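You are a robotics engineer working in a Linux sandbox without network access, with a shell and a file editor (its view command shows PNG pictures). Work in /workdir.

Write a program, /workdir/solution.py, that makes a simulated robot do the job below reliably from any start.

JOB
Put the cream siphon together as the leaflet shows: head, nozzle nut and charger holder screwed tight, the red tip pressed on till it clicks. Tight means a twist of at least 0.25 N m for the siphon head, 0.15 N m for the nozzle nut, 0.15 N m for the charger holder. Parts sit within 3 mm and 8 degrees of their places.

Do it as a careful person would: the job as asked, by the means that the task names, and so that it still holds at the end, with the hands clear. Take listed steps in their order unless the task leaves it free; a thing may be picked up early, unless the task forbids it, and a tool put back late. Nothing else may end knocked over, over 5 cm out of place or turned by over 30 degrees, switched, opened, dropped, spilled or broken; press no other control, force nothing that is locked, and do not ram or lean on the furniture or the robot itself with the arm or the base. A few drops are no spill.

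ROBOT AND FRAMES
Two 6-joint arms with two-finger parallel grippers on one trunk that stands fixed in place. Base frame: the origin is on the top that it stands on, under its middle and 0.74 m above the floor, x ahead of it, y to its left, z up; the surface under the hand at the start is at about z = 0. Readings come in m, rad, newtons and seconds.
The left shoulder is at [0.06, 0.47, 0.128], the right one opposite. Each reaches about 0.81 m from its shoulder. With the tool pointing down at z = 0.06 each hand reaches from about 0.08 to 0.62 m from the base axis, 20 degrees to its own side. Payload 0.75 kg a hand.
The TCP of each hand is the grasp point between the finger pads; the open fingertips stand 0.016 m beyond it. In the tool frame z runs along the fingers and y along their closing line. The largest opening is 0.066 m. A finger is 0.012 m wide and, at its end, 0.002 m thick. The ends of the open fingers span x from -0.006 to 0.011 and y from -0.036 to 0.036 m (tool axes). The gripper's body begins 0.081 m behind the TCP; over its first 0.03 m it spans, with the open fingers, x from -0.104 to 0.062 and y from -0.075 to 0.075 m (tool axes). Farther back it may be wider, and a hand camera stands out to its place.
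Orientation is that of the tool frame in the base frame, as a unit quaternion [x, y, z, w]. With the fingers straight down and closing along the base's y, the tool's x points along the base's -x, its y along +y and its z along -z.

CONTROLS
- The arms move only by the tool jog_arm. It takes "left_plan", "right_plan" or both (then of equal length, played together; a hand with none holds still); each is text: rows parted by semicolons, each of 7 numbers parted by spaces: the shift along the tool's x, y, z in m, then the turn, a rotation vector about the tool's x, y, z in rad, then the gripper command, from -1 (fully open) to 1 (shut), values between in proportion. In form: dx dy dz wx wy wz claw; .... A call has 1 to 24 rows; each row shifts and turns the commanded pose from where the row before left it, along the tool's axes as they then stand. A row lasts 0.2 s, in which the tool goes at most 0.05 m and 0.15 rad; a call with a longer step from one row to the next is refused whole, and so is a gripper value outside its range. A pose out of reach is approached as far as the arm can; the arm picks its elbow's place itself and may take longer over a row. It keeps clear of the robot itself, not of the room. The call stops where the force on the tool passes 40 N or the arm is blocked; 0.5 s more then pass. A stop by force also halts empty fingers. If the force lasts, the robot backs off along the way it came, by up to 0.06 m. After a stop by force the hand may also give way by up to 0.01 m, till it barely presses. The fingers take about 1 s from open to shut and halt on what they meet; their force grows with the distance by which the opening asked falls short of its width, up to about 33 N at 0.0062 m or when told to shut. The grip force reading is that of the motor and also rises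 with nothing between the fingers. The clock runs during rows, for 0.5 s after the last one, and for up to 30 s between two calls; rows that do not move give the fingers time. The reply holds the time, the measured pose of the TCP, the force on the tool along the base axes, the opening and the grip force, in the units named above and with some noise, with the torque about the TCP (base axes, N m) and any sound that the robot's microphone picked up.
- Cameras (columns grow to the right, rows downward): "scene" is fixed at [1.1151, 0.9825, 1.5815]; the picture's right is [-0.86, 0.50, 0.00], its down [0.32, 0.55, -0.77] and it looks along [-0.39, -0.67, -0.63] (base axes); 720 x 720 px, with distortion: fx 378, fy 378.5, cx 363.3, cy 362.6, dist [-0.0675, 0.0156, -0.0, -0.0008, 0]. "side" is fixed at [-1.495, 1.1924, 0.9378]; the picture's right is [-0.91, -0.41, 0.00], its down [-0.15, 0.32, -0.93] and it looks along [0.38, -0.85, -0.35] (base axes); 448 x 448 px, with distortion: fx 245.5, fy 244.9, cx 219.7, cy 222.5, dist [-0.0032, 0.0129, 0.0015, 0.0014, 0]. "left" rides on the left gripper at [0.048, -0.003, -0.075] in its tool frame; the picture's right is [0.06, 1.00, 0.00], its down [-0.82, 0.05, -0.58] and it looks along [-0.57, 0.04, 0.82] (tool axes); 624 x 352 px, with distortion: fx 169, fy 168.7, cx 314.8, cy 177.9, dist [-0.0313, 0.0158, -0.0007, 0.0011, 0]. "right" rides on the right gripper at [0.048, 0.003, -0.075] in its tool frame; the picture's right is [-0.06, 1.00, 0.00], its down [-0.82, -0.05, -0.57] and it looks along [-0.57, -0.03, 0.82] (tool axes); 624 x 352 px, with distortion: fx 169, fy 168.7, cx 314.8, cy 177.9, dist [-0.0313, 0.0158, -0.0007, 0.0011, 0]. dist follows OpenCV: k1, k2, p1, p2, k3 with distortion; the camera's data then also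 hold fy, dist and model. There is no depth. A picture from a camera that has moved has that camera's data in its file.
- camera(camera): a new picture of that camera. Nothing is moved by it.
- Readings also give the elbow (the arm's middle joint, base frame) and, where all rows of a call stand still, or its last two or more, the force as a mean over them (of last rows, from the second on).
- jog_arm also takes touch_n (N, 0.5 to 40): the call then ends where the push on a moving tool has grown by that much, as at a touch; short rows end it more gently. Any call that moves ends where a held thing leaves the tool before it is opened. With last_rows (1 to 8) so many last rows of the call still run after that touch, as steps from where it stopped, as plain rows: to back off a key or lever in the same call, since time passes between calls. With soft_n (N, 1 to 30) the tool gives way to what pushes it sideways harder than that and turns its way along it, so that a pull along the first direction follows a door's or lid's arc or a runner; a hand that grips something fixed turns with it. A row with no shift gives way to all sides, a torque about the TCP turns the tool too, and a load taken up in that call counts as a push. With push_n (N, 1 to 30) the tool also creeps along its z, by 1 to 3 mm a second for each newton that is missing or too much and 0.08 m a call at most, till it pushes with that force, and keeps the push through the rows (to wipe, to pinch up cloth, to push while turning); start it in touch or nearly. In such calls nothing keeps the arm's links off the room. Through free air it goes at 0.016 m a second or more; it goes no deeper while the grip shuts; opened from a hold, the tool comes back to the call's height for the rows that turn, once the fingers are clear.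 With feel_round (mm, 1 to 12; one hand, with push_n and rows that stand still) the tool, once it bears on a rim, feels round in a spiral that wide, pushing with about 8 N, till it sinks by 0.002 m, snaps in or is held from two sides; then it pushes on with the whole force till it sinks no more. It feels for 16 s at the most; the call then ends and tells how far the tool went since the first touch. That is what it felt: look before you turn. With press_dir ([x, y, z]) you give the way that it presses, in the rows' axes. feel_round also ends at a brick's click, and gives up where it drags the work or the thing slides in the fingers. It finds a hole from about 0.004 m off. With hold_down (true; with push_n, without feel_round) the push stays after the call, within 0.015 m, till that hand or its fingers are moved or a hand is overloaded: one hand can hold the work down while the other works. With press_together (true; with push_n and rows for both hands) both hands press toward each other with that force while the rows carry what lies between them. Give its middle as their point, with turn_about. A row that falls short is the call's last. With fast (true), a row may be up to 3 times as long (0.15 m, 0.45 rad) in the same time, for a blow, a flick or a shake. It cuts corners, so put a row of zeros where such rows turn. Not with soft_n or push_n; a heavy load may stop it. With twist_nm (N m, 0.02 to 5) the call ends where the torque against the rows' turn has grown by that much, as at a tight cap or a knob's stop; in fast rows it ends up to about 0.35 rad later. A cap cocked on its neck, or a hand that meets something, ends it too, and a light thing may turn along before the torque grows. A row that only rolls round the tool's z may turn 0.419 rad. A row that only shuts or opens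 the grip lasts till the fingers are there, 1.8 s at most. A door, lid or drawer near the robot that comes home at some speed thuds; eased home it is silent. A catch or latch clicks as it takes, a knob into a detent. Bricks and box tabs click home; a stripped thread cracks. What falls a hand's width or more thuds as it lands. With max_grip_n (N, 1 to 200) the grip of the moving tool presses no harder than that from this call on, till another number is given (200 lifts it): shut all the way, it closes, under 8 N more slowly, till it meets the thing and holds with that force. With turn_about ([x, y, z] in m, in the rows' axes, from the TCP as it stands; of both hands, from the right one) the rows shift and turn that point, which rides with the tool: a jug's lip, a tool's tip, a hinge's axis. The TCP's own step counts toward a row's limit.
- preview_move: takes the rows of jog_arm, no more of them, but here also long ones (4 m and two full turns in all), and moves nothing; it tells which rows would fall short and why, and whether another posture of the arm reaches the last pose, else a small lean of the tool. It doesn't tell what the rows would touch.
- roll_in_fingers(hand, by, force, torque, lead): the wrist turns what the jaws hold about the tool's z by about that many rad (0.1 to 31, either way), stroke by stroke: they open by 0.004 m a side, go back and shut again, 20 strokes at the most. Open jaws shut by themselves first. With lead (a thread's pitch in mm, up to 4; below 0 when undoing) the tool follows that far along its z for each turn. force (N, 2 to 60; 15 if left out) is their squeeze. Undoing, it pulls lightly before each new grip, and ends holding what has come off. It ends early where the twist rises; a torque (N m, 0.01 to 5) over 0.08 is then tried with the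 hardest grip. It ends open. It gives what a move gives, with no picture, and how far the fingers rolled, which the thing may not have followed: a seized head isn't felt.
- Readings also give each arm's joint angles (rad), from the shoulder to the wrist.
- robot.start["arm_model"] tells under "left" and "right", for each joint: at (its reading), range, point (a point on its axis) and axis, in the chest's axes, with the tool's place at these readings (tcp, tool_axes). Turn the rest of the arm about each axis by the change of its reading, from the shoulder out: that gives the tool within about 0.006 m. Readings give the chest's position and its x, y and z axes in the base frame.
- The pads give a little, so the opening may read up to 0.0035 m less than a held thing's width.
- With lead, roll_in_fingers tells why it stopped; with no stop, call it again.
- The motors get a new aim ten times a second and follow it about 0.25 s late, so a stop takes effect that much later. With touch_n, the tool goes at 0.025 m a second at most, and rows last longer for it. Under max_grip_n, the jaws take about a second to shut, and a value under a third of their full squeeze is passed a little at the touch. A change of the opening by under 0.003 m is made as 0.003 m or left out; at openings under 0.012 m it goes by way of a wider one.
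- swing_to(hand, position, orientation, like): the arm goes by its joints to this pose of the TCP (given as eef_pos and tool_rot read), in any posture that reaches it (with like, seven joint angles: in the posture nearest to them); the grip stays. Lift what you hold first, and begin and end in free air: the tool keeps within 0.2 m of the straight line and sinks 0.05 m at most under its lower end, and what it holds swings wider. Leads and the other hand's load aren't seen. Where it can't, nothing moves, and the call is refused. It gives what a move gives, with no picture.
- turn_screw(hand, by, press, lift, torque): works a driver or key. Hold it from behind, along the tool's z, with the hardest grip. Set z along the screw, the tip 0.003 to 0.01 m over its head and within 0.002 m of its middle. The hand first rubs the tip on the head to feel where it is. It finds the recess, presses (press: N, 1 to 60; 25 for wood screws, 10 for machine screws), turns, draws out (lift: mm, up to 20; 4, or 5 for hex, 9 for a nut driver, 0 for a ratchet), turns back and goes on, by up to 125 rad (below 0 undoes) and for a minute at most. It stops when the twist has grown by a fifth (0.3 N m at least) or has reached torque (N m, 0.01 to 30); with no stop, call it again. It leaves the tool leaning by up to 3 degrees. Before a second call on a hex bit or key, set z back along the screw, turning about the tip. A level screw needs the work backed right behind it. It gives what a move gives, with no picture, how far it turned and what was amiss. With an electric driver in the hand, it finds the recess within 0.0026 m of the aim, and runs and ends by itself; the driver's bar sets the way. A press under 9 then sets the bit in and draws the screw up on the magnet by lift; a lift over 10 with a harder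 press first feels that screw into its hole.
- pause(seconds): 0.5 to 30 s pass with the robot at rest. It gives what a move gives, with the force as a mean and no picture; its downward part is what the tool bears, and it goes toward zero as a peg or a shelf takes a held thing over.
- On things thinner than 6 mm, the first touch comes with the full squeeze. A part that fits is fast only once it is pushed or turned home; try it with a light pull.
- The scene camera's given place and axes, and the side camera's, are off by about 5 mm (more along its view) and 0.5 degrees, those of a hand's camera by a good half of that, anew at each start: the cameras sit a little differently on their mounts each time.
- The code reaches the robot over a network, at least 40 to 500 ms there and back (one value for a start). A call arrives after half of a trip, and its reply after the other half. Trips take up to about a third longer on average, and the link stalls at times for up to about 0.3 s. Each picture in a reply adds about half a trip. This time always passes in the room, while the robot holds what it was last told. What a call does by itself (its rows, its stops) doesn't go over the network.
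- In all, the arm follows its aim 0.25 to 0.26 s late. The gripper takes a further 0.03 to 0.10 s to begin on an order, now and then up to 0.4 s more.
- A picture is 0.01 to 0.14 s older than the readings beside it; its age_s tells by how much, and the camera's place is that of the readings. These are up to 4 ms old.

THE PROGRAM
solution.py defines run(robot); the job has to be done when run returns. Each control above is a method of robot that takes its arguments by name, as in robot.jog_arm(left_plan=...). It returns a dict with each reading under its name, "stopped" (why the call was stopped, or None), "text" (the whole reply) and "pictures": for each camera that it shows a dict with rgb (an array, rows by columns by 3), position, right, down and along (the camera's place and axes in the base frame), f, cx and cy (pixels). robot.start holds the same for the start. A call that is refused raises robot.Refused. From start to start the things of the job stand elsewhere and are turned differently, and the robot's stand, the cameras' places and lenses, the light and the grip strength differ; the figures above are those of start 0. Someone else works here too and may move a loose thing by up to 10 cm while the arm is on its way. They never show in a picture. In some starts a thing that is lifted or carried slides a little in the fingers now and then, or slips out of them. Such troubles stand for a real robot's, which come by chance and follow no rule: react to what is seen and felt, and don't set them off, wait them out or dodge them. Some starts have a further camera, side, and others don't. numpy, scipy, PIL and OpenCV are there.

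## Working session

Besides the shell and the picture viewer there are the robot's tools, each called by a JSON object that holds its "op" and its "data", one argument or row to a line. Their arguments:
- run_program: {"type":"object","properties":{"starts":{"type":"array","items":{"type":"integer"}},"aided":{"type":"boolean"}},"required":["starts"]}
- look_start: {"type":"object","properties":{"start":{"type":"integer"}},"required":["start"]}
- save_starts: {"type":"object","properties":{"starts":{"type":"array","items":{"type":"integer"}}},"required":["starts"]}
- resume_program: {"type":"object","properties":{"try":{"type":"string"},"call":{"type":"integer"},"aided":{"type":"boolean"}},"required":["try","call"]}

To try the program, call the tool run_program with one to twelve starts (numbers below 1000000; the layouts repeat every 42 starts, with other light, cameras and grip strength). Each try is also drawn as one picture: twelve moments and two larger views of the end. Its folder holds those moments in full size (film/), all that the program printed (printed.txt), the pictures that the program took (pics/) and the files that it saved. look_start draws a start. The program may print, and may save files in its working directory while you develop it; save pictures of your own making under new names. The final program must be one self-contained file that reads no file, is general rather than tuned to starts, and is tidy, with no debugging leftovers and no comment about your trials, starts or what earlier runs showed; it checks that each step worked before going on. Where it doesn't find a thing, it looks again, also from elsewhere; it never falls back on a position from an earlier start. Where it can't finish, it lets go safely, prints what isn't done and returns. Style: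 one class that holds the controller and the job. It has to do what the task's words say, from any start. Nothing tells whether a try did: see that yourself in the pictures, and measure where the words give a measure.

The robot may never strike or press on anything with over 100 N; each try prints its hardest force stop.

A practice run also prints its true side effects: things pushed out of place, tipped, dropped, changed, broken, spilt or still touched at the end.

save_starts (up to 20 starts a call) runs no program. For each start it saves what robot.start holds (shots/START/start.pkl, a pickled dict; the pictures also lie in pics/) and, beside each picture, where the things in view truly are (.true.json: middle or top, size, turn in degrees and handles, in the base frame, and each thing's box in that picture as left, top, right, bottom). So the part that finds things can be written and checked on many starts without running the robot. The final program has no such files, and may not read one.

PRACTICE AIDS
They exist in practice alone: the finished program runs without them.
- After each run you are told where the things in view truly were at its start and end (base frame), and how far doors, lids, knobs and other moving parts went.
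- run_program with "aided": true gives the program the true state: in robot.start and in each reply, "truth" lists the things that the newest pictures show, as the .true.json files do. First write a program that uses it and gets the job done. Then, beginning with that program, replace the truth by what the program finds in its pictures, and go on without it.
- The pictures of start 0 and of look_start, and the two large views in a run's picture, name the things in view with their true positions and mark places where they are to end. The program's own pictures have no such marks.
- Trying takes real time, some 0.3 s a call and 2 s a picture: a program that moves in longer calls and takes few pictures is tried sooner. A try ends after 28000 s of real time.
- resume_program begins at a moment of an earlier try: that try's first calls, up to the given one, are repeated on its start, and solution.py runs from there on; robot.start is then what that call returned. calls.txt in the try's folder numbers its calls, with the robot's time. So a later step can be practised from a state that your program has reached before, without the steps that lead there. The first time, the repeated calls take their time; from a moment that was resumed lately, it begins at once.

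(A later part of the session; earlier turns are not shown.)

```bash
cd /workdir && sed -n 900,1330p solution.py
```

```text
        self.turner = None  # the hand that works from above while the other holds the bottle
        self.sounds = []
        self.board = np.eye(4)
        self.set_relief(np.where(MAP_X > 0.47, 0.27, 0.15))

    # ------------------------------------------------------------ moving

    def call(self, name, **arguments):
        reply = getattr(self.robot, name)(**arguments)
        self.sounds += [str(reply["heard"])] if reply.get("heard") else []
        for hand, arm in self.arms.items():
            if hand + "_eef_pos" in reply:
                q = np.delete(reply[hand + "_joint angles"], 2)
                J = jacobian(arm.side, q)[:3]
                rest = reply[hand + "_eef_pos"] - chain(arm.side, q)[0][:3, 3]
                arm.q = q + np.linalg.solve(J.T @ J + 0.03 * np.eye(6), J.T @ rest)
                arm.opening, arm.push = reply[hand + "_grip_width"], reply[hand + "_ft_force"][2]
        return reply

    def tool(self, hand):
        arm = self.arms[hand]
        return true_tool(arm.side, arm.errors, arm.q)

    def angles(self, hand, tools):
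        """The joint readings, in both wrist postures, at which the tool truly has these poses."""
        arm = self.arms[hand]
        q = postures(arm.side, invert(foot_pose(arm.side, arm.errors)) @ tools) - arm.errors[:6]
        return q - arm.errors[6:12] * weight_torque(arm.side, q)

    def aimed(self, hand):
        arm = self.arms[hand]
        q = nearest(postures(arm.side, arm.aim), arm.q)
        return arm.q if np.isnan(q).any() or np.abs(q - arm.q).max() > 0.5 else q

    def send(self, hand, aims, grip=None, **options):
        """Plays commanded poses as rows, and keeps track of the commanded pose."""
        arm = self.arms[hand]
        arm.grip = arm.grip if grip is None else grip
        steps = []
        for before, after in zip([arm.aim, *aims], aims):
            step = invert(before) @ after
            only_rolls = length(step[:3, 3]) + length(step[2, :2]) < 1e-7
            count = int(max(length(step[:3, 3]) / 0.048, length(rotvec(step[:3, :3])) / (0.415 if only_rolls else 0.145))) + 1
            steps += list(between(before, after, np.arange(1, count + 1) / count))
        for batch in np.array_split(steps, (len(steps) + 23) // 24):
            moves = invert(np.array([arm.aim, *batch[:-1]])) @ batch
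            rows = np.column_stack([moves[:, :3, 3], rotvec(moves[:, :3, :3]), np.full(len(batch), arm.grip)])
            reply = self.call("jog_arm", **{hand + "_plan": "; ".join(" ".join(f"{v:.6f}" for v in row) for row in rows)}, **options)
            arm.aim = batch[-1]
            reply["stopped"] = reply["stopped"] or "out of reach" in reply["text"]
            if reply["stopped"]:
                arm.aim, arm.play, arm.strained = chain(arm.side, arm.q)[0], np.zeros(6), True
                break
        return reply

    def follow(self, hand, path, hop=0.0):
        """Moves the joints along a path of readings, leading each joint by its dead band.

        The arm ignores the least changes of its aim, unless they come with a hop."""
        arm = self.arms[hand]
        start, aimed = arm.q, self.aimed(hand)
        play, aims = arm.play, []
        for before, q in zip([start, *path], path):
            play = np.clip(play + 8 * (q - before), -PLAY, PLAY)
            aims.append(q + aimed - start + play - arm.play)
        aims, arm.play = list(chain(arm.side, aims)[0]), play
        reply = self.send(hand, [shifted(aims[0], hop * UP)] * bool(hop) + aims)
        if arm.load and arm.opening < 0.4 * GRIPS[arm.load.name].width:
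            load, arm.load = arm.load, None
            if length((self.tool(hand) - load.taken_at)[:2, 3]) < 0.03:
                self.places[load.name] = load.taken_at @ load.place
            raise self.Trouble(f"the {load.name} slipped out of the {hand} hand")
        if reply["stopped"]:
            raise self.Trouble(f"the {hand} arm was stopped on its way")

    def line(self, hand, goal, step=0.015, start=None):
        """Joint readings along the straight way of the tool to the goal, or None."""
        arm = self.arms[hand]
        path = [arm.q if start is None else start]
        here = true_tool(arm.side, arm.errors, path[0])
        move = invert(here) @ goal
        count = int(max(length(move[:3, 3]), 0.15 * length(rotvec(move[:3, :3]))) / step) + 1
        for options in self.angles(hand, between(here, goal, np.arange(1, count + 1) / count)):
            path.append(nearest(options, path[-1]))
        path = np.array(path[1:])
        return path if ((path > LOWEST) & (path < HIGHEST)).all() else None

    def glide(self, hand, goal, step=0.015):
        path = self.line(hand, goal, step)
        if path is None:
            raise self.Trouble(f"the {hand} hand cannot reach on")
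        self.follow(hand, path)

    def settle(self, hand, goal, within=0.0005, point=PAD, rise=0.001, tries=8):
        """Brings a point of the tool to its goal in small corrections, judged by the readings, unless it bears on something."""
        arm = self.arms[hand]
        for _ in range(tries):
            tool = self.tool(hand)
            miss, askew = apply(goal, point) - apply(tool, point), rotvec(goal[:3, :3] @ tool[:3, :3].T)
            if length(miss[:2]) < within and abs(miss[2]) < rise and length(askew) < 0.035:
                break
            miss[2] -= np.clip(miss[2], -rise / 2, rise / 2)
            weights = 1 / np.array([0.0001, 0.0001, 0.0002, 0.01, 0.01, 0.01])
            J = jacobian(arm.side, arm.q + arm.errors[:6], point) * weights[:, None]
            change = np.linalg.solve(J.T @ J + np.diag([1e4, 1e5, 1e4, 3e3, 3e3, 1e3]), J.T @ (np.r_[miss, askew] * weights))
            self.follow(hand, [arm.q + 0.8 * change], hop=0.002)
            if arm.push > 12 and miss[2] < 0:
                break

    def set_grip(self, hand, opening=None, **options):
        """Opens the fingers that far, or shuts them."""
        arm = self.arms[hand]
        grip = 1.0 if opening is None else float(np.clip(1 - 2 * opening / WIDEST, -1, 1))
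        return self.send(hand, [arm.aim], grip, **options)

    # ------------------------------------------------------------ keeping clear

    def set_relief(self, heights):
        """Makes the distance map from the heights of what stands on the table, and from the robot's trunk."""
        z = MAP[0, 0, :, 2]
        trunk = np.hypot(MAP_X[..., None] + 0.25 * (z - 0.1).clip(0), MAP_Y[..., None]) < np.where(z < 0.1, 0.05, 0.03)
        feet = np.hypot(MAP_X - SHOULDER[0], np.abs(MAP_Y) - SHOULDER[1])[..., None] < np.where(z < 0.03, 0.11, 0.095) * (z < 0.15)
        self.field = np.float32(CELL * (ndimage.distance_transform_edt(~(trunk | feet | (z < heights[..., None]))) - 0.5))

    def from_relief(self, points):
        return ndimage.map_coordinates(self.field, np.moveaxis((points - MAP_CORNER) / CELL, -1, 0), order=1, mode="nearest")

    def balls(self, hand, q, opening=None, loaded=True):
        """Centres and radii of the balls that cover the hand, what it holds, and the arm."""
        arm = self.arms[hand]
        own = hand_balls(arm.opening if opening is None else opening)
        if loaded and arm.load:
            held = part_balls(arm.load.name)
            own = np.vstack([own, np.column_stack([apply(arm.load.place, held[:, :3]), held[:, 3]])])
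        tool, _, pivots = chain(arm.side, true_angles(arm.side, arm.errors, np.atleast_2d(q)))
        shares = np.linspace(0, 1, 7)[:-1, None]
        links = [pivots[:, [a]] * (1 - s) + pivots[:, [b]] * s for a, b, s in ((2, 3, shares), (2, 0, shares[:3]))]
        centres = apply(foot_pose(arm.side, arm.errors), np.concatenate([apply(tool, own[:, :3]), *links], 1))
        return centres, np.r_[own[:, 3], np.full(9, 0.045)]

    def without(self, *names):
        return {name: place for name, place in self.places.items() if name not in names}

    def past_board(self, points):
        """How far the points lie outside the board's edge; negative over the board."""
        sides = np.abs(apply(invert(self.board), points)[..., :2]) - BOARD_SIZE / 2
        return length(sides.clip(0)) + sides.max(-1).clip(max=0)

    def clearance(self, hand, q, opening=None, loaded=True, things=None, sink=0.0, alone=False):
        """For each set of readings the least distance of the arm from things, the table and the other arm, now and on its way ahead.

        For the fingers and their load, the table and the board count as lower by the sink."""
        centres, radii = self.balls(hand, q, opening, loaded)
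        z = centres[..., 2].copy()
        z[:, :2 * len(FINGER_BALLS)] += sink
        z[:, len(hand_balls(0)):-9] += sink
        room = np.minimum(z, np.hypot(self.past_board(centres).clip(0), (z - BOARD).clip(0)))
        room = np.minimum(room, self.from_relief(centres))
        for name, place in (self.places if things is None else things).items():
            room = np.minimum(room, distance_to(name, place, centres))
        if not alone:
            other = self.arms[OTHER[hand]]
            stations, sizes = self.balls(OTHER[hand], np.vstack([other.q, other.ahead]))
            for others in stations:
                squares = (centres ** 2).sum(-1)[..., None] + (others ** 2).sum(-1) - 2 * centres @ others.T
                room = np.minimum(room, (np.sqrt(squares.clip(0)) - sizes).min(-1))
        return (room - radii).min(1)

    def reachable(self, hand, ways, spare=0.1):
        """Readings for each way (tool poses in a row) in its easier wrist posture, and its cost; infinite where there is none."""
        arm = self.arms[hand]
        q = np.swapaxes(self.angles(hand, ways), 1, 2)
        fine = ((q > LOWEST + spare) & (q < HIGHEST - spare)).all(-1) & (q[..., 2] > 0.55) & (np.abs(q[..., 4]) > BENT)
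        fine &= (np.abs(q[..., 3]) < 2.0) & (np.abs(q[..., 0] - 1) < 1.7) & (np.abs(q - q[:, :, :1]).max(-1) < 1.2)
        strain = 3 * (1.0 - q[..., 2]).clip(0) + 0.3 * q[..., 3] ** 2 + 2 * (0.6 - np.abs(q[..., 4])).clip(0) + 0.3 * (q[..., 4] < 0)
        cost = np.where(fine, 0.1 * length((q - arm.q) * TRAVEL) + strain, np.inf).max(-1)
        return q[np.arange(len(q)), cost.argmin(-1)], cost.min(-1)

    def rank(self, hand, ways, opening, things, graze=0.0):
        """Readings and costs of the ways, with narrow places counted in. The hand may graze things that deep."""
        q, cost = self.reachable(hand, ways)
        fine = np.isfinite(cost)
        if fine.any():
            room = self.clearance(hand, q[fine].reshape(-1, 6), opening, False, things, 0.003, True).reshape(fine.sum(), -1) + graze
            cost[fine] += np.where(room.min(1) > 0, (0.012 / (room.clip(0) + 0.002)).mean(1), np.inf)
        return q, cost

    def plan(self, hand, goal):
        """Corners of a free way through joint space to the goal, or None."""
        arm = self.arms[hand]
        ends = np.array([arm.q, goal])
        room = self.clearance(hand, ends)

        def free(a, b):
            q = np.linspace(a, b, int(length((b - a) * TRAVEL) / 0.05) + 3)
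            needed = (room - 0.002 + 0.04 * length((q[:, None] - ends) * TRAVEL)).min(1).clip(max=MARGIN)
            return (self.clearance(hand, q) > needed).all()

        if free(*ends):
            return [goal]
        tools = true_tool(arm.side, arm.errors, ends)
        nodes = [*ends, self.rest_angles(hand)]
        for end, tool in zip(ends, tools):
            lifts = [z * UP - back * tool[:3, 2] for z in (0, 0.04, 0.09, 0.16) for back in (0, 0.05, 0.11) if z + back]
            nodes += [nearest(options, end) for options in self.angles(hand, shifted(tool, np.array(lifts)))]
            nodes += list(end - np.outer((0.12, 0.25, 0.45), (0, 1, 0, 0, 0, 0)))
        shares = self.random.random((70, 1))
        nodes += list(ends[0] * shares + ends[1] * (1 - shares) + self.random.normal((0, -0.3, 0, 0, 0, 0), (0.3, 0.25, 0.3, 0.3, 0.4, 0.5), (70, 6)))
        extra = np.array(nodes[2:])
        extra = extra[((extra > LOWEST + 0.08) & (extra < HIGHEST - 0.08)).all(1) & (extra[:, 2] > 0.55) & (np.abs(extra[:, 4]) > BENT)]
        nodes = np.vstack([ends, extra[self.clearance(hand, extra) > min(MARGIN, room.min() + 0.004)]])
        costs, checked = length((nodes[:, None] - nodes) * TRAVEL) + 0.15, set()
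        costs[0, 1] = costs[1, 0] = np.inf
        for _ in range(300):
            before = csgraph.dijkstra(costs, indices=1, return_predecessors=True)[1]
            if before[0] < 0:
                return None
            way = [0]
            while way[-1] != 1:
                way.append(before[way[-1]])
            for a, b in zip(way, way[1:]):
                if (a, b) not in checked and not free(nodes[a], nodes[b]):
                    costs[a, b] = costs[b, a] = np.inf
                    break
                checked.add((a, b))
            else:
                return list(nodes[way[1:]])
        return None

    def stretch(self, hand, start, end):
        """Readings from the start to the end, about a row apart and closer at both ends."""
        arm = self.arms[hand]
        tools = chain(arm.side, np.linspace(start, end, 12))[0]
        steps = invert(tools[:-1]) @ tools[1:]
        rows = 11 * max(length(steps[:, :3, 3]).max() / 0.042, length(rotvec(steps[:, :3, :3])).max() / 0.135)
        count = int(rows * (1.3 if arm.load else 1)) + 1
        return list(start + np.outer(np.r_[0.35, np.arange(1, count), count - 0.35, count] / count, end - start))

    def travel(self, hand, goal, corners=None):
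        """Goes to the readings by a free way. Where the wrist passes through straight, the arm is swung by its joints."""
        arm = self.arms[hand]
        corners = corners or self.plan(hand, goal)
        if corners is None:
            raise self.Trouble(f"no free way for the {hand} arm")
        if arm.strained:
            self.swing(hand, arm.q)
        path = []
        for a, b in zip([arm.q, *corners], corners):
            if a[4] * b[4] < 0:
                shares = (np.array([-BENT, BENT]) + abs(a[4])) / abs(a[4] - b[4])
                before, after = a + np.outer(shares.clip(0, 1), b - a)
                self.follow(hand, path + self.stretch(hand, a, before))
                path, a = [], after if self.swing(hand, after + arm.play) else before
            path += self.stretch(hand, a, b)
        self.follow(hand, path)
        if np.abs(arm.q - goal).max() > 0.15:
            arm.strained = True
            raise self.Trouble(f"the {hand} arm is not in the posture that was planned")

    def swing(self, hand, q):
        """Sets the commanded pose anew, to that of these joint angles. Tells whether the robot did so."""
        arm = self.arms[hand]
        aim = chain(arm.side, q)[0]
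        with suppress(self.robot.Refused):
            self.call("swing_to", hand=hand, position=aim[:3, 3].tolist(), orientation=Rotation.from_matrix(aim[:3, :3]).as_quat().tolist(),
                      like=np.insert(q, 2, 0.0).tolist())
            arm.aim, arm.play, arm.strained = aim, np.clip(q - arm.q, -PLAY, PLAY), False
        return arm.aim is aim

    def posed(self, hand, x, y, z, heading, tilt, lean):
        """The readings for a pose given for the right hand; mirrored for the left."""
        mirror = -SIDE[hand]
        return self.angles(hand, pose(pointing(mirror * heading, tilt, mirror * lean), (x, mirror * y, z)))[0]

    def rest_angles(self, hand):
        return self.posed(hand, *REST)

    def rest(self, hand):
        if np.abs(self.arms[hand].q - self.rest_angles(hand)).max() > 0.1:
            self.travel(hand, self.rest_angles(hand))

    # ------------------------------------------------------------ seeing

    def view_from(self, hand, picture=None, q=None):
        """What goes with a picture of this hand: the true place of its camera, and the hands in its way."""
        arm = self.arms[hand]
        view = Record(hand=hand, lens=arm.lens, maps={}, readings={h: a.q for h, a in self.arms.items()},
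                      hulls={h: hand_hulls(a.opening + 0.002 * bool(a.load), h != hand) for h, a in self.arms.items()})
        if picture:
            arm.q = nearest(postures(arm.side, picture_pose(picture) @ invert(arm.mount)), arm.q)
            view.rgb = np.ascontiguousarray(picture["rgb"], np.uint8)
            view.smooth = cv2.GaussianBlur(255 * (np.float32(view.rgb) / 255) ** 0.75, (0, 0), 0.6)
        view.readings[hand] = arm.q if q is None else q
        return self.place_view(view)

    def place_view(self, view):
        tools = {h: true_tool(a.side, a.errors, view.readings[h]) for h, a in self.arms.items()}
        arm = self.arms[view.hand]
        view.camera = tools[view.hand] @ true_mount(arm.errors, arm.mount)
        view.hands = [(invert(tools[h]), view.hulls[h]) for h in (view.hand, OTHER[view.hand])]
        return view

    def look(self, hand):
        return self.view_from(hand, self.call("camera", camera=hand)["pictures"][hand])

    def survey(self):
        """Pictures of the whole table from both hands."""
        views = []
        for hand in self.arms:
            self.rest(OTHER[hand])
            for spot in SURVEY:
                goal = self.posed(hand, *spot)
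                corners = (not self.places or self.clearance(hand, goal)[0] > MARGIN) and self.plan(hand, goal)
                if corners:
                    self.travel(hand, goal, corners)
                    views.append(self.look(hand))
        self.rest(hand)
        return views

    def calibrate(self, views):
        """Finds the errors of both arms from the pictures, and returns the points of the room that are well fixed."""
        readings = np.array([view.readings[view.hand] for view in views])
        hands = np.array([view.hand for view in views])

        def cameras_of(errors):
            cameras = np.zeros((len(views), 4, 4))
            for (hand, arm), own in zip(self.arms.items(), errors.reshape(2, -1)):
                cameras[hands == hand] = true_tool(arm.side, own, readings[hands == hand]) @ true_mount(own, arm.mount)
            return cameras

        found, spread = [features(view) for view in views], np.tile(ERROR_SPREAD, 2)
        errors = np.zeros(len(spread))
        for gate, widest, steps in ((0.16, 10, 14), (0.016, 2, 8), (0.011, 1, 6)):
            picture, track, rays = tracks(found, cameras_of(errors), gate)
            if len(track) < 5 * len(views):
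                raise self.Trouble("the pictures show too little to calibrate the arms by")
            errors, points, scatter, miss = adjust_bundle(cameras_of, errors, spread, picture, track, rays, views[0].lens.focal[0],
                                                          np.geomspace(widest, 0.3, steps).clip(0.5))
        for arm, own in zip(self.arms.values(), errors.reshape(2, -1)):
            arm.errors = own
        for view in views:
            self.place_view(view)
        return points[(scatter < 0.01) & (np.bincount(track, miss < 1.0) >= 3)]

    def take_stock(self):
        """Calibrates the arms, and finds the board, the parts and what stands round them. Tells whether that worked."""
        try:
            views = self.survey()
            self.read_room(views, self.calibrate(views))
        except (self.Trouble, self.robot.Refused) as trouble:
            print(f"first look: {trouble}")
            return False
        return True

    def read_room(self, views, points):
        self.woods = {hand: np.median(np.vstack([table_colours(view) for view in views if view.hand == hand]), 0) for hand in self.arms}
        tints = votes(views, self.woods, SPOTS + BOARD * UP)
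        self.board = board_pose(tints["board"])
        self.set_relief(np.zeros(MAP_X.shape))
        self.seek(LOOKS, views)
        for name, side in (("nest", 1), ("other nest", -1)):
            found = self.match(name, apply(self.board, side * NEST), views)
            self.places.update(found.parts if found else {})
        gap = np.median([lowest(name, place) - BOARD * (self.past_board(middle_of(name, place)) < 0) for name, place in self.places.items()] + [0])
        self.places = moved(self.places, pose(p=-gap * UP))
        for arm in self.arms.values():
            arm.errors[12:15] -= gap * UP
        self.map_room(points - gap * UP, tints["green"] > 0.3)

    def best_views(self, views, point, count, things):
        """The nearest pictures in which nothing hides the point."""
        def cost(view):
            line = point + np.outer(np.linspace(0, 1, 60), view.camera[:3, 3] - point)
            return length(line[-1] - point) + sum(distance_to(name, place, line).min() < 0.005 for name, place in things.items())
        return sorted((view for view in views if in_sight(view, point[None], margin=8)[0]), key=cost)[:count]

    def match(self, name, spot, views):
        """The best fit of the part, in any way that it can rest, near a spot of the table."""
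        things = {other: place for other, place in self.without(name).items() if distance_to(other, place, spot) < HEIGHT[other] + 0.03}
        views = self.best_views(views, spot + (BOARD + min(HEIGHT[name] / 2, 2 * RADIUS[name])) * UP, 7, things)
        edge = self.past_board(spot)
        outward = unit([self.past_board(spot + MM * e) - edge for e in np.eye(3)])
        guesses = []
        for R, height in attitudes(name) if views else ():
            reach = RADIUS[name] * abs(R[2, 2]) + HEIGHT[name] / 2 * abs(R[:, 2] @ outward)
            by_edge = abs(edge) < reach + 0.008
            for slope in (0, min(0.45, 0.8 * BOARD / reach)) if by_edge and reach > 0.012 else (0,):
                axes = rotation(slope * np.cross(UP, outward)) @ R
                guess = pose(axes, spot + (height + BOARD * (0.5 if by_edge else edge < 0)) * UP - axes[:, 2] * HEIGHT[name] / 2)
                shift, score = search({name: guess}, views[:4], {}, 0.008 + 0.5 * RADIUS[name], 0.004 + 0.004 * by_edge)
                guesses.append((score, shifted(guess, shift)))
        places = [place for _, place in sorted(guesses, key=lambda guess: -guess[0])[:3]]
        places += [self.places[name]] if places and name in self.places else []
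        best = None
        for _ in range(2):
            for place in places:
                found, = fit([group({name: place}, 0.004, 0.06, 0.15)], views, things, *((0.0004, (5, 3, 2)) if len(views) > 3 else (0.0012, (8, 5, 3, 2))))
                found.merit = found.score + 0.04 * (name == "holder" and bore_shows(found.parts[name], views))
                if not any(within(other, at, found.pivot, 0.002) for other, at in things.items()) and (not best or found.merit > best.merit):
                    best = found
            places = [end_over_end(name, best.parts[name])] if best and abs(best.parts[name][2, 2]) < 0.6 else []
        return best

    def seek(self, names, views, near=None):
        """Finds loose parts in the pictures, if asked only near a point; returns those that were not found."""
        layers = cache(lambda z: votes(views, self.woods, SPOTS + z * MM * UP))
        missing = []
        for name in names:
            allowed = self.from_relief(SPOTS + 0.015 * UP) > 0.002
            allowed &= near is None or length((SPOTS - near)[..., :2]) < 0.16
            for other, place in self.without(name).items():
                allowed &= ~within(other, place, SPOTS + middle_of(other, place)[2] * UP, 0.003) | (place[2, 3] > 0.1)
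            best = (-np.inf, None)
            for spot, strength in peaks(name, layers, allowed):
                found = self.match(name, spot, views)
                if found and found.score > FOUND and found.score + strength / 3 > best[0]:
                    best = (found.score + strength / 3, found)
                    if found.score > SURE:
                        break
            if best[1]:
                self.places[name] = best[1].parts[name]
            else:
                missing.append(name)
        return missing

    def map_room(self, points, cloth):
        """Takes what stands higher than the board, and is no part, for an obstacle."""
        points = points[(points[:, 2] > 0.04) & (points[:, 2] < 0.3)]
        for name, place in self.places.items():
            points = points[distance_to(name, place, points) > 0.025]
        for hand in self.arms:
```

```bash
cd /workdir && sed -n 1330,1720p solution.py
```

```text
        for hand in self.arms:
            (centres,), radii = self.balls(hand, self.rest_angles(hand))
            points = points[(length(points[:, None] - centres) - radii).min(1) > 0.03]
        points = points[(length(points[:, :2]) > 0.1) & (length(np.abs(points[:, :2]) - SHOULDER[:2]) > 0.15)]
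        from_leaflet = self.leaflet(points)
        points = points[from_leaflet(points) > 0.025]
        heights = np.zeros(MAP_X.shape)
        heights[tuple(np.round((SPOTS[cloth] - MAP_CORNER) / CELL).astype(int).T[:2])] = 0.08
        for x, y, z in points[cKDTree(points).query_ball_point(points, 0.04, return_length=True) >= 3]:
            near = np.hypot(MAP_X - x, MAP_Y - y) < 0.02
            heights[near] = np.maximum(heights[near], z + 0.01)
        self.set_relief(ndimage.grey_closing(heights, 9))
        self.field = np.minimum(self.field, np.float32(from_leaflet(MAP)))

    def leaflet(self, points):
        """The distance from the leaflet, as a function of points. The leaflet is the steep sheet that most of the given points lie on."""
        points = points[points[:, 0] > 0.25]
        if len(points) < 10:
            return lambda spots: np.ones(spots.shape[:-1])
        a, b, c = points[self.random.integers(len(points), size=(3, 500))]
        normals = unit(np.cross(b - a, c - a))
        on = (np.abs(((points - a[:, None]) * normals[:, None]).sum(-1)) < 0.006) & (length(normals[:, :2]) > 0.7)[:, None]
        points = points[on[on.sum(1).argmax()]]
        points = points[length(points - np.median(points, 0)) < 0.35]
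        middle = points.mean(0)
        front = np.linalg.svd(points - middle, full_matrices=False)[2][2]
        front, along = -np.sign(front[0]) * front, unit(np.cross(front, UP))
        ends = np.percentile(points @ along, (1, 99))
        half = np.ptp(ends) / 2 + np.clip(LEAFLET[0] - np.ptp(ends), 0.02, 0.08)
        return lambda spots: np.maximum(np.maximum((spots - middle) @ front, spots[..., 2] - LEAFLET[1]), np.abs(spots @ along - ends.mean()) - half)

    def vantage(self, hand, marks, near, heights, unlike=(), facing=(0, 0, 0), room=0.025):
        """Readings from which the hand's camera sees the marks, from about that near and from another side than before."""
        arm, n = self.arms[hand], 4000
        middle = marks.mean(0)
        rise, bearing = self.random.uniform(*heights, n), self.random.uniform(-np.pi, np.pi, n)
        away = np.column_stack([np.cos(rise) * np.cos(bearing), np.cos(rise) * np.sin(bearing), np.sin(rise)])
        far = near * self.random.uniform(1, 2.2, n)
        aside = self.random.uniform((-0.5, -0.55), (0.5, 0.45), (n, 2))
        cameras = frame(-away, np.cross(-away, UP)) @ turn(2, self.random.uniform(-np.pi, np.pi, n))
        cameras = cameras @ np.swapaxes(frame(np.column_stack([aside, np.ones(n)])), 1, 2)
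        tools = pose(cameras, middle + away * far[:, None]) @ invert(true_mount(arm.errors, arm.mount))
        q, cost = self.reachable(hand, tools[:, None])
        q = q[:, 0]
        cost += 2.5 * np.log(far / near) + 0.3 * length(aside) - 3 * (away @ facing).clip(max=0.7)
        for eye in unlike:
            cost += 2.0 * np.abs(away @ unit(eye - middle)) ** 4
        order = np.argsort(cost)[:np.isfinite(cost).sum()]
        for batch in np.array_split(order, len(order) // 40 + 1):
            for i in batch[self.clearance(hand, q[batch], sink=-0.02) > room] if len(batch) else ():
                view = self.view_from(hand, q=q[i])
                hidden = ~in_sight(view, marks, margin=6)
                for name, place in self.places.items():
                    if length(apply(invert(place), middle)[:2]) > RADIUS[name]:
                        line = middle + np.outer(np.linspace(0, 1, 40), view.camera[:3, 3] - middle)
                        hidden |= distance_to(name, place, line).min() < 0.008
                corners = not hidden.any() and self.plan(hand, q[i])
                if corners:
                    return corners
        return None

    def look_at(self, hand, marks, near, heights, unlike=(), facing=(0, 0, 0)):
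        corners = self.vantage(hand, marks, near, heights, unlike, facing)
        if corners is None:
            return None
        self.travel(hand, corners[-1], corners)
        return self.look(hand)

    def look_round(self, name, place, count, near, heights=(0.55, 1.2), views=()):
        """More pictures of a place where a part should be, each from another side."""
        views = list(views)
        marks = apply(place, [(0, 0, 0), (0, 0, HEIGHT[name])] + [(RADIUS[name] * np.cos(a), RADIUS[name] * np.sin(a), HEIGHT[name] / 2) for a in range(6)])
        hands = sorted(self.arms, key=lambda hand: -SIDE[hand] * place[1, 3])
        for _ in range(count):
            facing = -place[:3, 2] * (name == "holder" and not views and abs(place[2, 2]) < 0.6)
            for hand in hands:
                view = self.look_at(hand, marks, near, heights, [view.camera[:3, 3] for view in views], facing)
                if view:
                    views.append(view)
                    break
        return views

    def locate(self, name):
        """Finds the exact place of a part on the table; seeks it round about, then on the whole table, if it is no longer there."""
        for needed in (SURE - 0.05, FOUND + 0.03, FOUND):
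            if name in self.places:
                place = self.places[name]
                spot = middle_of(name, place) * (1, 1, 0)
                views = self.look_round(name, place, 2, 0.1 + HEIGHT[name] / 2)
                found = self.match(name, spot, views)
                if found and found.score > needed:
                    self.places.update(found.parts)
                    return
                if not self.seek([name], self.look_round(name, place, 3, 0.22, views=views[1:]), spot):
                    continue
                del self.places[name]
            self.seek([name], self.survey())
        raise self.Lost(f"the {name} is nowhere to be seen")

    # ------------------------------------------------------------ the siphon so far

    def stand(self, place):
        """Takes the bottle to stand upright at this place, with its parts on it. Its x axis counts as that of the head."""
        heading = np.arctan2(place[1, 0], place[0, 0])
        self.places["bottle"] = pose(turn(2, heading), middle_of("bottle", place) - HEIGHT["bottle"] / 2 * UP)
        for name, height in list(self.built.items())[1:]:
            self.places[name] = self.seat(name, height)

    def seat(self, name, height=None):
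        """The frame on the part's axis at this height on its base, or at the mouth that it goes into or over."""
        seat = SEATS[name]
        return self.places[seat.base] @ pose(p=seat.axis + (height or seat.mouth) * UP)

    def refit_built(self, views, spins=(0.0,), **lead):
        """Fits all that is put together as one thing, also when turned by these angles."""
        parts, foot = {name: self.places[name] for name in self.built}, self.places["bottle"][:3, 3]
        shift = search(parts, views, {}, 0.01)[0]
        starts = [parts] + [moved(parts, shifted(about(foot, spin * UP), shift)) for spin in spins]
        found, = best_of([fit([group(start, (0.003, 0.003, 0.001), 0.0, 0.08 * ("head" in parts))], views, slack=0.001 * (len(views) > 1))
                          for start in starts], **lead)
        if found.score < FOUND:
            raise self.Trouble("the bottle is not where it stood")
        self.stand(found.parts["bottle"])

    def find_siphon(self):
        """Finds where the bottle stands, and how its head is turned."""
        spins = np.arange(20 if "head" in self.built else 1) * np.pi / 10
        for lost in ("bottle" not in self.places, True):
            if lost:
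                self.locate("bottle")
            self.stand(self.places["bottle"])
            with suppress(self.Trouble):
                self.refit_built(self.look_round("bottle", self.places["bottle"], 2, 0.19, (0.5, 0.9)), spins)
                if "head" in self.built:
                    self.refit_built(self.look_round("head", self.places["head"], 2, 0.12, (0.5, 1.0)), spins, lead=0.0)
                return
        raise self.Trouble("the bottle is not seen standing")

    def fit_with_top(self, name, places, views, shift, tilt, lead, **pivot):
        """Fits a part together with the top of the siphon; the first picture's hand sets the frame.

        The part is expected at the first of the places, within about that shift and tilt; any other fit must be better by the lead.
        Returns its place, the share of its outline that lies on edges, and whether it has its own colour there."""
        below = {other: self.places[other] for other in self.built if other != name}
        top = {other: place for other, place in below.items() if other not in ("bottle", "gasket") or "head" not in below}
        base = next(iter(top))

        def fitted(place, top, views, tilt=tilt):
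            groups = [group({name: place}, shift, tilt, 0.06 * (name == "head"), **pivot), group(top, 0.002, 0.0, 0.02 * ("head" in top))]
            part, fixed = fit(groups, views, below, 0.003 * (np.arange(len(views)) > 0))
            part.tint = tint_share(name, part.parts[name], part.views, self.woods, {**below, **fixed.parts})
            return groups

        def agreeing(parts, screens):
            return views[:1] + [nudged(view, -search(parts, [view], screens, 0.013, 0.012)[0]) for view in views[1:]]

        part = {name: places[0]}
        shown, by_part, by_top = sought(top, views[:1], part, 0.012, 0.01), agreeing(part, below), agreeing(top, part)
        gap = best_shift([(top, views[0], part, 1)] + [(part, view, below, -1) for view in by_top[1:]], 0.014, 0.012)[0]
        starts = [(top, views), (shown, agreeing(shown, part)), (sought(top, by_part, part, 0.014, 0.012), by_part),
                  (moved(top, pose(p=gap)), views[:1] + [nudged(view, gap) for view in by_top[1:]])]
        first = best_of([fitted(places[0], *start) for start in starts])
        shown, agreed = first[1].parts, first[1].views
        starts = [sought({name: place}, agreed, {**below, **shown}, 0.008, 0.008)[name] for place in places]
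        expected = best_of([first, fitted(starts[0], shown, agreed)])
        part, fixed = best_of([expected] + [fitted(start, shown, agreed, 0.05) for start in [*starts, *places]], lead)
        if fixed.score < FOUND - 0.05:
            raise self.Trouble("the bottle is not where it stood")
        self.stand(fixed.parts[base] @ invert(top[base]) @ self.places["bottle"])
        return part.parts[name], part.score, part.tint > 0.3

    def inspect(self, name, views=None):
        """Looks whether the part is on its seat, and books it as built or not. Tells how far it is from home."""
        seat = SEATS[name]
        guess = self.seat(name, self.built.get(name, seat.loose))
        views = views or self.look_round(name, guess, 2, 0.09 + HEIGHT[name] / 2, (0.2, 0.7))
        guesses = [guess, shifted(guess, 0.004 * UP), self.seat(name, seat.mouth - 0.001)]
        if name == "head":
            guesses = pose(frame(UP, self.places.get(name, guess)[:3, 0]) @ turn(2, np.arange(20) * np.pi / 10), guess[:3, 3])
        if name == "gasket":
            guesses += [guesses[1] @ pose(rotation(slant * axis)) for axis in turn(2, np.arange(8) * np.pi / 4)[:, 0] for slant in (0.14, 0.36)]
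        place, score, tinted = self.fit_with_top(name, guesses, views, (0.001, 0.001, 0.003), 0.02, 0.03)
        off = apply(invert(self.seat(name, seat.home)), middle_of(name, place)) - HEIGHT[name] / 2 * UP
        askew = np.arccos(min(place[2, 2], 1.0))
        sits = length(off[:2]) < 0.0028 and askew < min(0.16, 0.0024 / RADIUS[name])
        sits &= -0.0035 < off[2] < seat.loose - seat.home + (0.0075 if name in DRIVES else 0.0022)
        if tinted and score > FOUND + 0.04 and (sits or name in self.driven):
            self.built[name] = float(np.clip(seat.home + off[2], seat.home, seat.loose + 0.003 * (name == "tip")))
            self.stand(pose(frame(UP, (place if name == "head" else self.places["bottle"])[:3, 0]), self.places["bottle"][:3, 3]))
            return off[2] if sits else np.inf
        self.built.pop(name, None)
        if tinted and score > SURE - 0.03 and off[2] > -0.0035:
            self.places[name] = place
        elif self.on_siphon(name):
            del self.places[name]
        return np.inf

    def on_siphon(self, name):
        return name in self.places and self.places[name][2, 3] > 0.11

    # ------------------------------------------------------------ taking and giving

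    def grasps(self, name, headings, tilts, height=None, depth=None, across=PAD[0]):
        """Tool poses in the part's frame, with the fingers to both sides of its axis."""
        grip = GRIPS[name]
        R = pointing(headings, tilts)
        return pose(R, UP * (height or grip.height) - R @ np.array([across, grip.aside, FINGERTIP - (depth or grip.depth)]))

    def set_down_ways(self, hand, name, grasp, mouth, depth, things):
        """The readings and costs with which the held part can go down at the mouth, for all headings."""
        spins = pose(turn(2, np.linspace(-np.pi, np.pi, 72, endpoint=False)))
        levels = pose(p=np.outer([HOVER, 0, -depth], UP))
        ways = mouth @ levels @ spins[:, None] @ grasp
        return self.rank(hand, np.concatenate([ways, ways[:, -1:] @ pose(p=-0.03 * UP)], 1), GRIPS[name].width + 0.008, things)

    def best_grasp(self, name, things, mouth=None, depth=0.0, narrow=False):
        """How a loose part is best taken, with a narrow and shallow grasp if asked, so that it can go that deep into a mouth; or None."""
        place, grip = self.places[name], GRIPS[name]
        up = place[2, :3]
        if up[2] > 0.6:
            headings, tilts = np.linspace(-np.pi, np.pi, 48, endpoint=False), np.linspace(-0.2, grip.tilt + 0.3 * narrow, 6 + 2 * narrow)
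        else:
            leans = np.arange(-5, 6) * 0.11 if narrow else [-0.15, 0, 0.15]
            headings, tilts = np.arctan2(-up[1], -up[0]) + np.add.outer([0, np.pi], leans).ravel(), np.arange(0.95 - 0.2 * narrow, 2, 0.2)
            tilts = np.r_[tilts, -tilts]
        if name == "head":
            headings = headings[np.abs(np.cos(headings)) > 0.75]
        opening = min(WIDEST, grip.width + (0.8 if narrow else 2) * GAP)
        best = Record(cost=np.inf)
        for hand, tilt in product([self.turner] if self.on_siphon(name) else self.arms, tilts):
            grasps = self.grasps(name, headings, tilt, depth=min(grip.depth, 0.005) if narrow else None)
            ways = place @ grasps[:, None] @ pose(p=np.outer([-APPROACH, -APPROACH / 2, 0], UP))
            ways = np.concatenate([ways, shifted(ways[:, -1:], LIFT * UP)], 1)
            q, cost = self.rank(hand, ways, opening, things, 0.003 * narrow)
            cost += 4 * np.abs(ways[:, 0, 2, 1]) + 0.5 * (1 + ways[:, 0, 2, 2]) + 1.5 * (tilt < -0.5) + grip.level * abs(tilt)
            i = cost.argmin()
            if cost[i] < best.cost and mouth is not None:
                cost[i] += self.set_down_ways(hand, name, grasps[i], mouth, depth, things)[1].min()
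            if cost[i] < best.cost:
                best = Record(cost=cost[i], hand=hand, grasp=grasps[i], q=q[i, 0], opening=opening)
        return best if np.isfinite(best.cost) else None

    def regrasp(self, name, grasp, tool):
        """The pose of the tool for this grasp, with the round part's frame turned to suit the tool's heading."""
        place = self.places[name]
        side = place[:3, :3].T @ tool[:3, 1]
        return place @ pose(turn(2, np.arctan2(side[1], side[0]) - np.arctan2(grasp[1, 1], grasp[0, 1]))) @ grasp

    def refit(self, name, view):
        """Fits a loose part anew, to one picture from near by."""
        place = self.places[name]
        screens = {other: at for other, at in self.without(name).items() if distance_to(other, at, middle_of(name, place)) < 0.12}
        spin = 0.1 if abs(place[2, 2]) < 0.6 or name == "head" else 0.0
        found, = best_of([fit([group(start, (0.002, 0.002, 0.001), 0.01, spin)], [view], screens, slack=0)
                          for start in ({name: place}, sought({name: place}, [view], screens, 0.008, 0.002))])
        if found.score < FOUND:
            raise self.Trouble(f"the {name} is not where it lay")
        self.places.update(found.parts)

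    def close_on(self, hand, name, force):
        self.set_grip(hand, max_grip_n=force)
        if not 0.6 < self.arms[hand].opening / GRIPS[name].width < 1.35:
            raise self.Trouble(f"the {hand} hand missed the {name}")

    def above_ground(self, hand, tool):
        """The tool's pose, raised as far as it takes to keep the fingertips off the board and the table."""
        half = self.arms[hand].opening / 2 + 0.002
        tips = apply(tool, list(product((-0.0025, 0.009), (-half, half), (FINGERTIP,))))
        return shifted(tool, max(0.0, (BOARD * (self.past_board(tips) < 0) + 0.002 - tips[:, 2]).max()) * UP)

    def take(self, name, mouth=None, depth=0.0):
        """Takes a loose part up, and returns the hand that holds it. If it cannot go to the mouth from where it lies, it is first laid elsewhere."""
        way = self.best_grasp(name, self.without(name), mouth, depth) or self.best_grasp(name, self.without(name), mouth, depth, True)
        if not way:
            if mouth is not None:
                self.put_aside(self.take(name))
            raise self.Trouble(f"no hand can take the {name} as it lies and bring it to its place")
        hand, grip, lodged = way.hand, GRIPS[name], self.on_siphon(name)
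        (self.hold_bottle if lodged else self.rest)(OTHER[hand])
        self.set_grip(hand, way.opening, max_grip_n=200)
        self.travel(hand, way.q)
        for back in (0.6 * APPROACH, 0):
            self.refit(name, self.look(hand))
            goal = self.above_ground(hand, self.regrasp(name, way.grasp, self.tool(hand))) @ pose(p=(0, 0, -back))
            self.glide(hand, goal, 0.006)
            self.settle(hand, goal, 0.0015 if back else 0.0008, rise=0.003 if back else 0.001)
        if self.arms[hand].push > TOUCH:
            self.settle(hand, shifted(self.tool(hand), 0.0015 * UP), 0.0015)
        tool = self.tool(hand)
        self.close_on(hand, name, grip.force)
        self.arms[hand].load = Record(name=name, place=centred(invert(tool) @ self.places.pop(name), grip), taken_at=tool)
        self.glide(hand, shifted(tool, (LIFT + depth * lodged) * UP), 0.006)
        if lodged:
            self.leave_bottle(OTHER[hand])
        return hand

    def free_spots(self, *leaving):
        """Level spots on the board and the table, and how far each is from the nearest thing but those that are leaving."""
        spots = np.array(list(product(np.arange(0.13, 0.42, 0.015), np.arange(-0.3, 0.301, 0.015), [0.0])))
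        spots = np.vstack([self.places[name][:3, 3] for name in leaving[:1]] + [spots])
        spots[:, 2] = BOARD * (self.past_board(spots) < 0)
        free = {name: distance_to(name, place, spots) for name, place in self.without(*leaving).items()}
        level = np.min([np.abs(self.past_board(spots))] + [free.pop(name) for name in list(free) if name not in GRIPS], 0) > 0.04
        free = np.min([*free.values(), self.from_relief(spots + 0.06 * UP), self.from_relief(spots + 0.26 * UP) - 0.075], 0)
        return spots[level], free[level]

    def resting_ways(self, hand):
        """Ways to put down what the hand holds: on free spots, standing or lying as it was found; at last, where it was found."""
        load = self.arms[hand].load
        R = (load.taken_at @ load.place)[:3, :3]
        R = frame(R[:, 2] * ((0, 0, 1) if abs(R[2, 2]) > 0.6 else (1, 1, 0)), R[:, 0])
        resting = pose(R, -R[:, 2] * HEIGHT[load.name] / 2)
        tool = shifted(resting, -lowest(load.name, resting) * UP) @ invert(load.place)
        spots, free = self.free_spots()
        for spot in spots[np.argsort(length(spots - (0.27, 0.1 * SIDE[hand], 0)) - 5 * free.clip(max=0.11))[:80:4]]:
            grasp = shifted(self.above_ground(hand, shifted(tool, spot)), -spot)
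            yield self.set_down_ways(hand, load.name, grasp, pose(p=spot), 0.0, self.places)
        yield self.reachable(hand, shifted(load.taken_at, np.outer([LIFT, 0], UP))[None], 0.02)

    def put_aside(self, hand):
        """Lifts what the hand holds clear, and puts it down out of the way."""
        for _ in range(4):
            rise = self.line(hand, shifted(self.tool(hand), 0.022 * UP), 0.005)
            if rise is not None and self.clearance(hand, self.arms[hand].q, alone=True)[0] < 0.01:
                self.follow(hand, rise)
        for q, cost in self.resting_ways(hand):
            corners = np.isfinite(cost.min()) and self.plan(hand, q[cost.argmin(), 0])
            if corners:
                self.travel(hand, corners[-1], corners)
                goal = self.above_ground(hand, true_tool(SIDE[hand], self.arms[hand].errors, q[cost.argmin(), 1]))
                self.glide(hand, shifted(goal, 0.003 * UP), 0.005)
                self.settle(hand, goal, 0.002, tries=5)
                return self.let_go(hand)
        raise self.Trouble(f"there is no free spot for the {self.arms[hand].load.name}")

    def glance(self, hand):
        """Fits the held part, which may have slid or turned between the pads, to a picture of its own hand."""
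        view, load, tool = self.look(hand), self.arms[hand].load, self.tool(hand)
        starts = [{load.name: tool @ about(PAD, (0, angle, 0)) @ load.place} for angle in sorted(np.arange(-6, 7) * 0.08, key=abs)]
        found, = best_of([fit([group(start, 0.0015, 0.04, pivot=apply(tool, PAD))], [view], slack=0) for start in starts], 0.05)
        if found.score > FOUND:
            load.place = centred(invert(tool) @ found.parts[load.name], GRIPS[load.name])

    def sight(self, hand):
        """Fits the held part and the siphon to pictures of both hands."""
        views = [self.look(hand), self.look(OTHER[hand])]
        load, tool = self.arms[hand].load, self.tool(hand)
        starts = [tool @ about(PAD, (0, angle, 0)) @ load.place for angle in (0, -0.15, 0.15, -0.35, 0.35)]
        place, score, _ = self.fit_with_top(load.name, starts, views, 0.0007, 0.007, 0.1, pivot=apply(tool, PAD))
        if score < FOUND - 0.05:
            raise self.Trouble(f"the {load.name} is not in the hand as it should be")
        load.place = invert(tool) @ place

    def over(self, hand, mouth, height):
        """The tool's pose that puts the held part in line with the mouth, its end that high over it."""
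        load = self.arms[hand].load
        part = self.tool(hand) @ load.place
        return pose(frame(mouth[:3, 2], part[:3, 0]), apply(mouth, height * UP)) @ invert(load.place)

    def offset(self, hand, mouth):
        """Where the held part's end is in the frame of the mouth."""
        return (invert(mouth) @ self.tool(hand) @ self.arms[hand].load.place)[:3, 3]

    def bring(self, hand, mouth, depth):
        load = self.arms[hand].load
        q, cost = self.set_down_ways(hand, load.name, invert(load.place), mouth, depth, self.places)
        if np.isinf(cost.min()):
            raise self.Trouble(f"the {load.name} cannot be brought to its place")
        self.travel(hand, q[cost.argmin(), 0])

    def lower(self, hand, mouth, height, within=0.0004):
        """Brings the held part in line with the mouth, that high over it, coming from above."""
        if self.offset(hand, mouth)[2] > height + 0.004:
            self.glide(hand, self.over(hand, mouth, height + 0.002), 0.004)
        self.settle(hand, self.over(hand, mouth, height), within, self.arms[hand].load.place[:3, 3], 0.0015)

    def sink(self, hand, mouth, depth, push):
        """Lowers the held part step by step till it is that deep in the mouth or meets that push, and tells how deep it got."""
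        arm = self.arms[hand]
        give = np.clip(push * (jacobian(arm.side, arm.q)[2] ** 2 / STIFFNESS).sum(), 0.0045, 0.016)
        height, behind, easy, felt = self.offset(hand, mouth)[2], 0.0, (arm.aim, arm.play), [2.0]
        for _ in range(40):
            if height < 0.0005 - depth or behind > give or felt[-1] > np.median(felt) + 2.5 * push:
                break
            asked = min(0.005 if height < -0.02 and not behind else 0.003, height + depth + 0.001)
            self.glide(hand, self.over(hand, mouth, height - asked), 0.004)
            felt.append(arm.push)
            gained = height - self.offset(hand, mouth)[2]
            height, behind = height - gained, max(0.0, behind + asked - 1.5 * gained)
            if behind < 0.003:
                easy = (arm.aim, arm.play)
```

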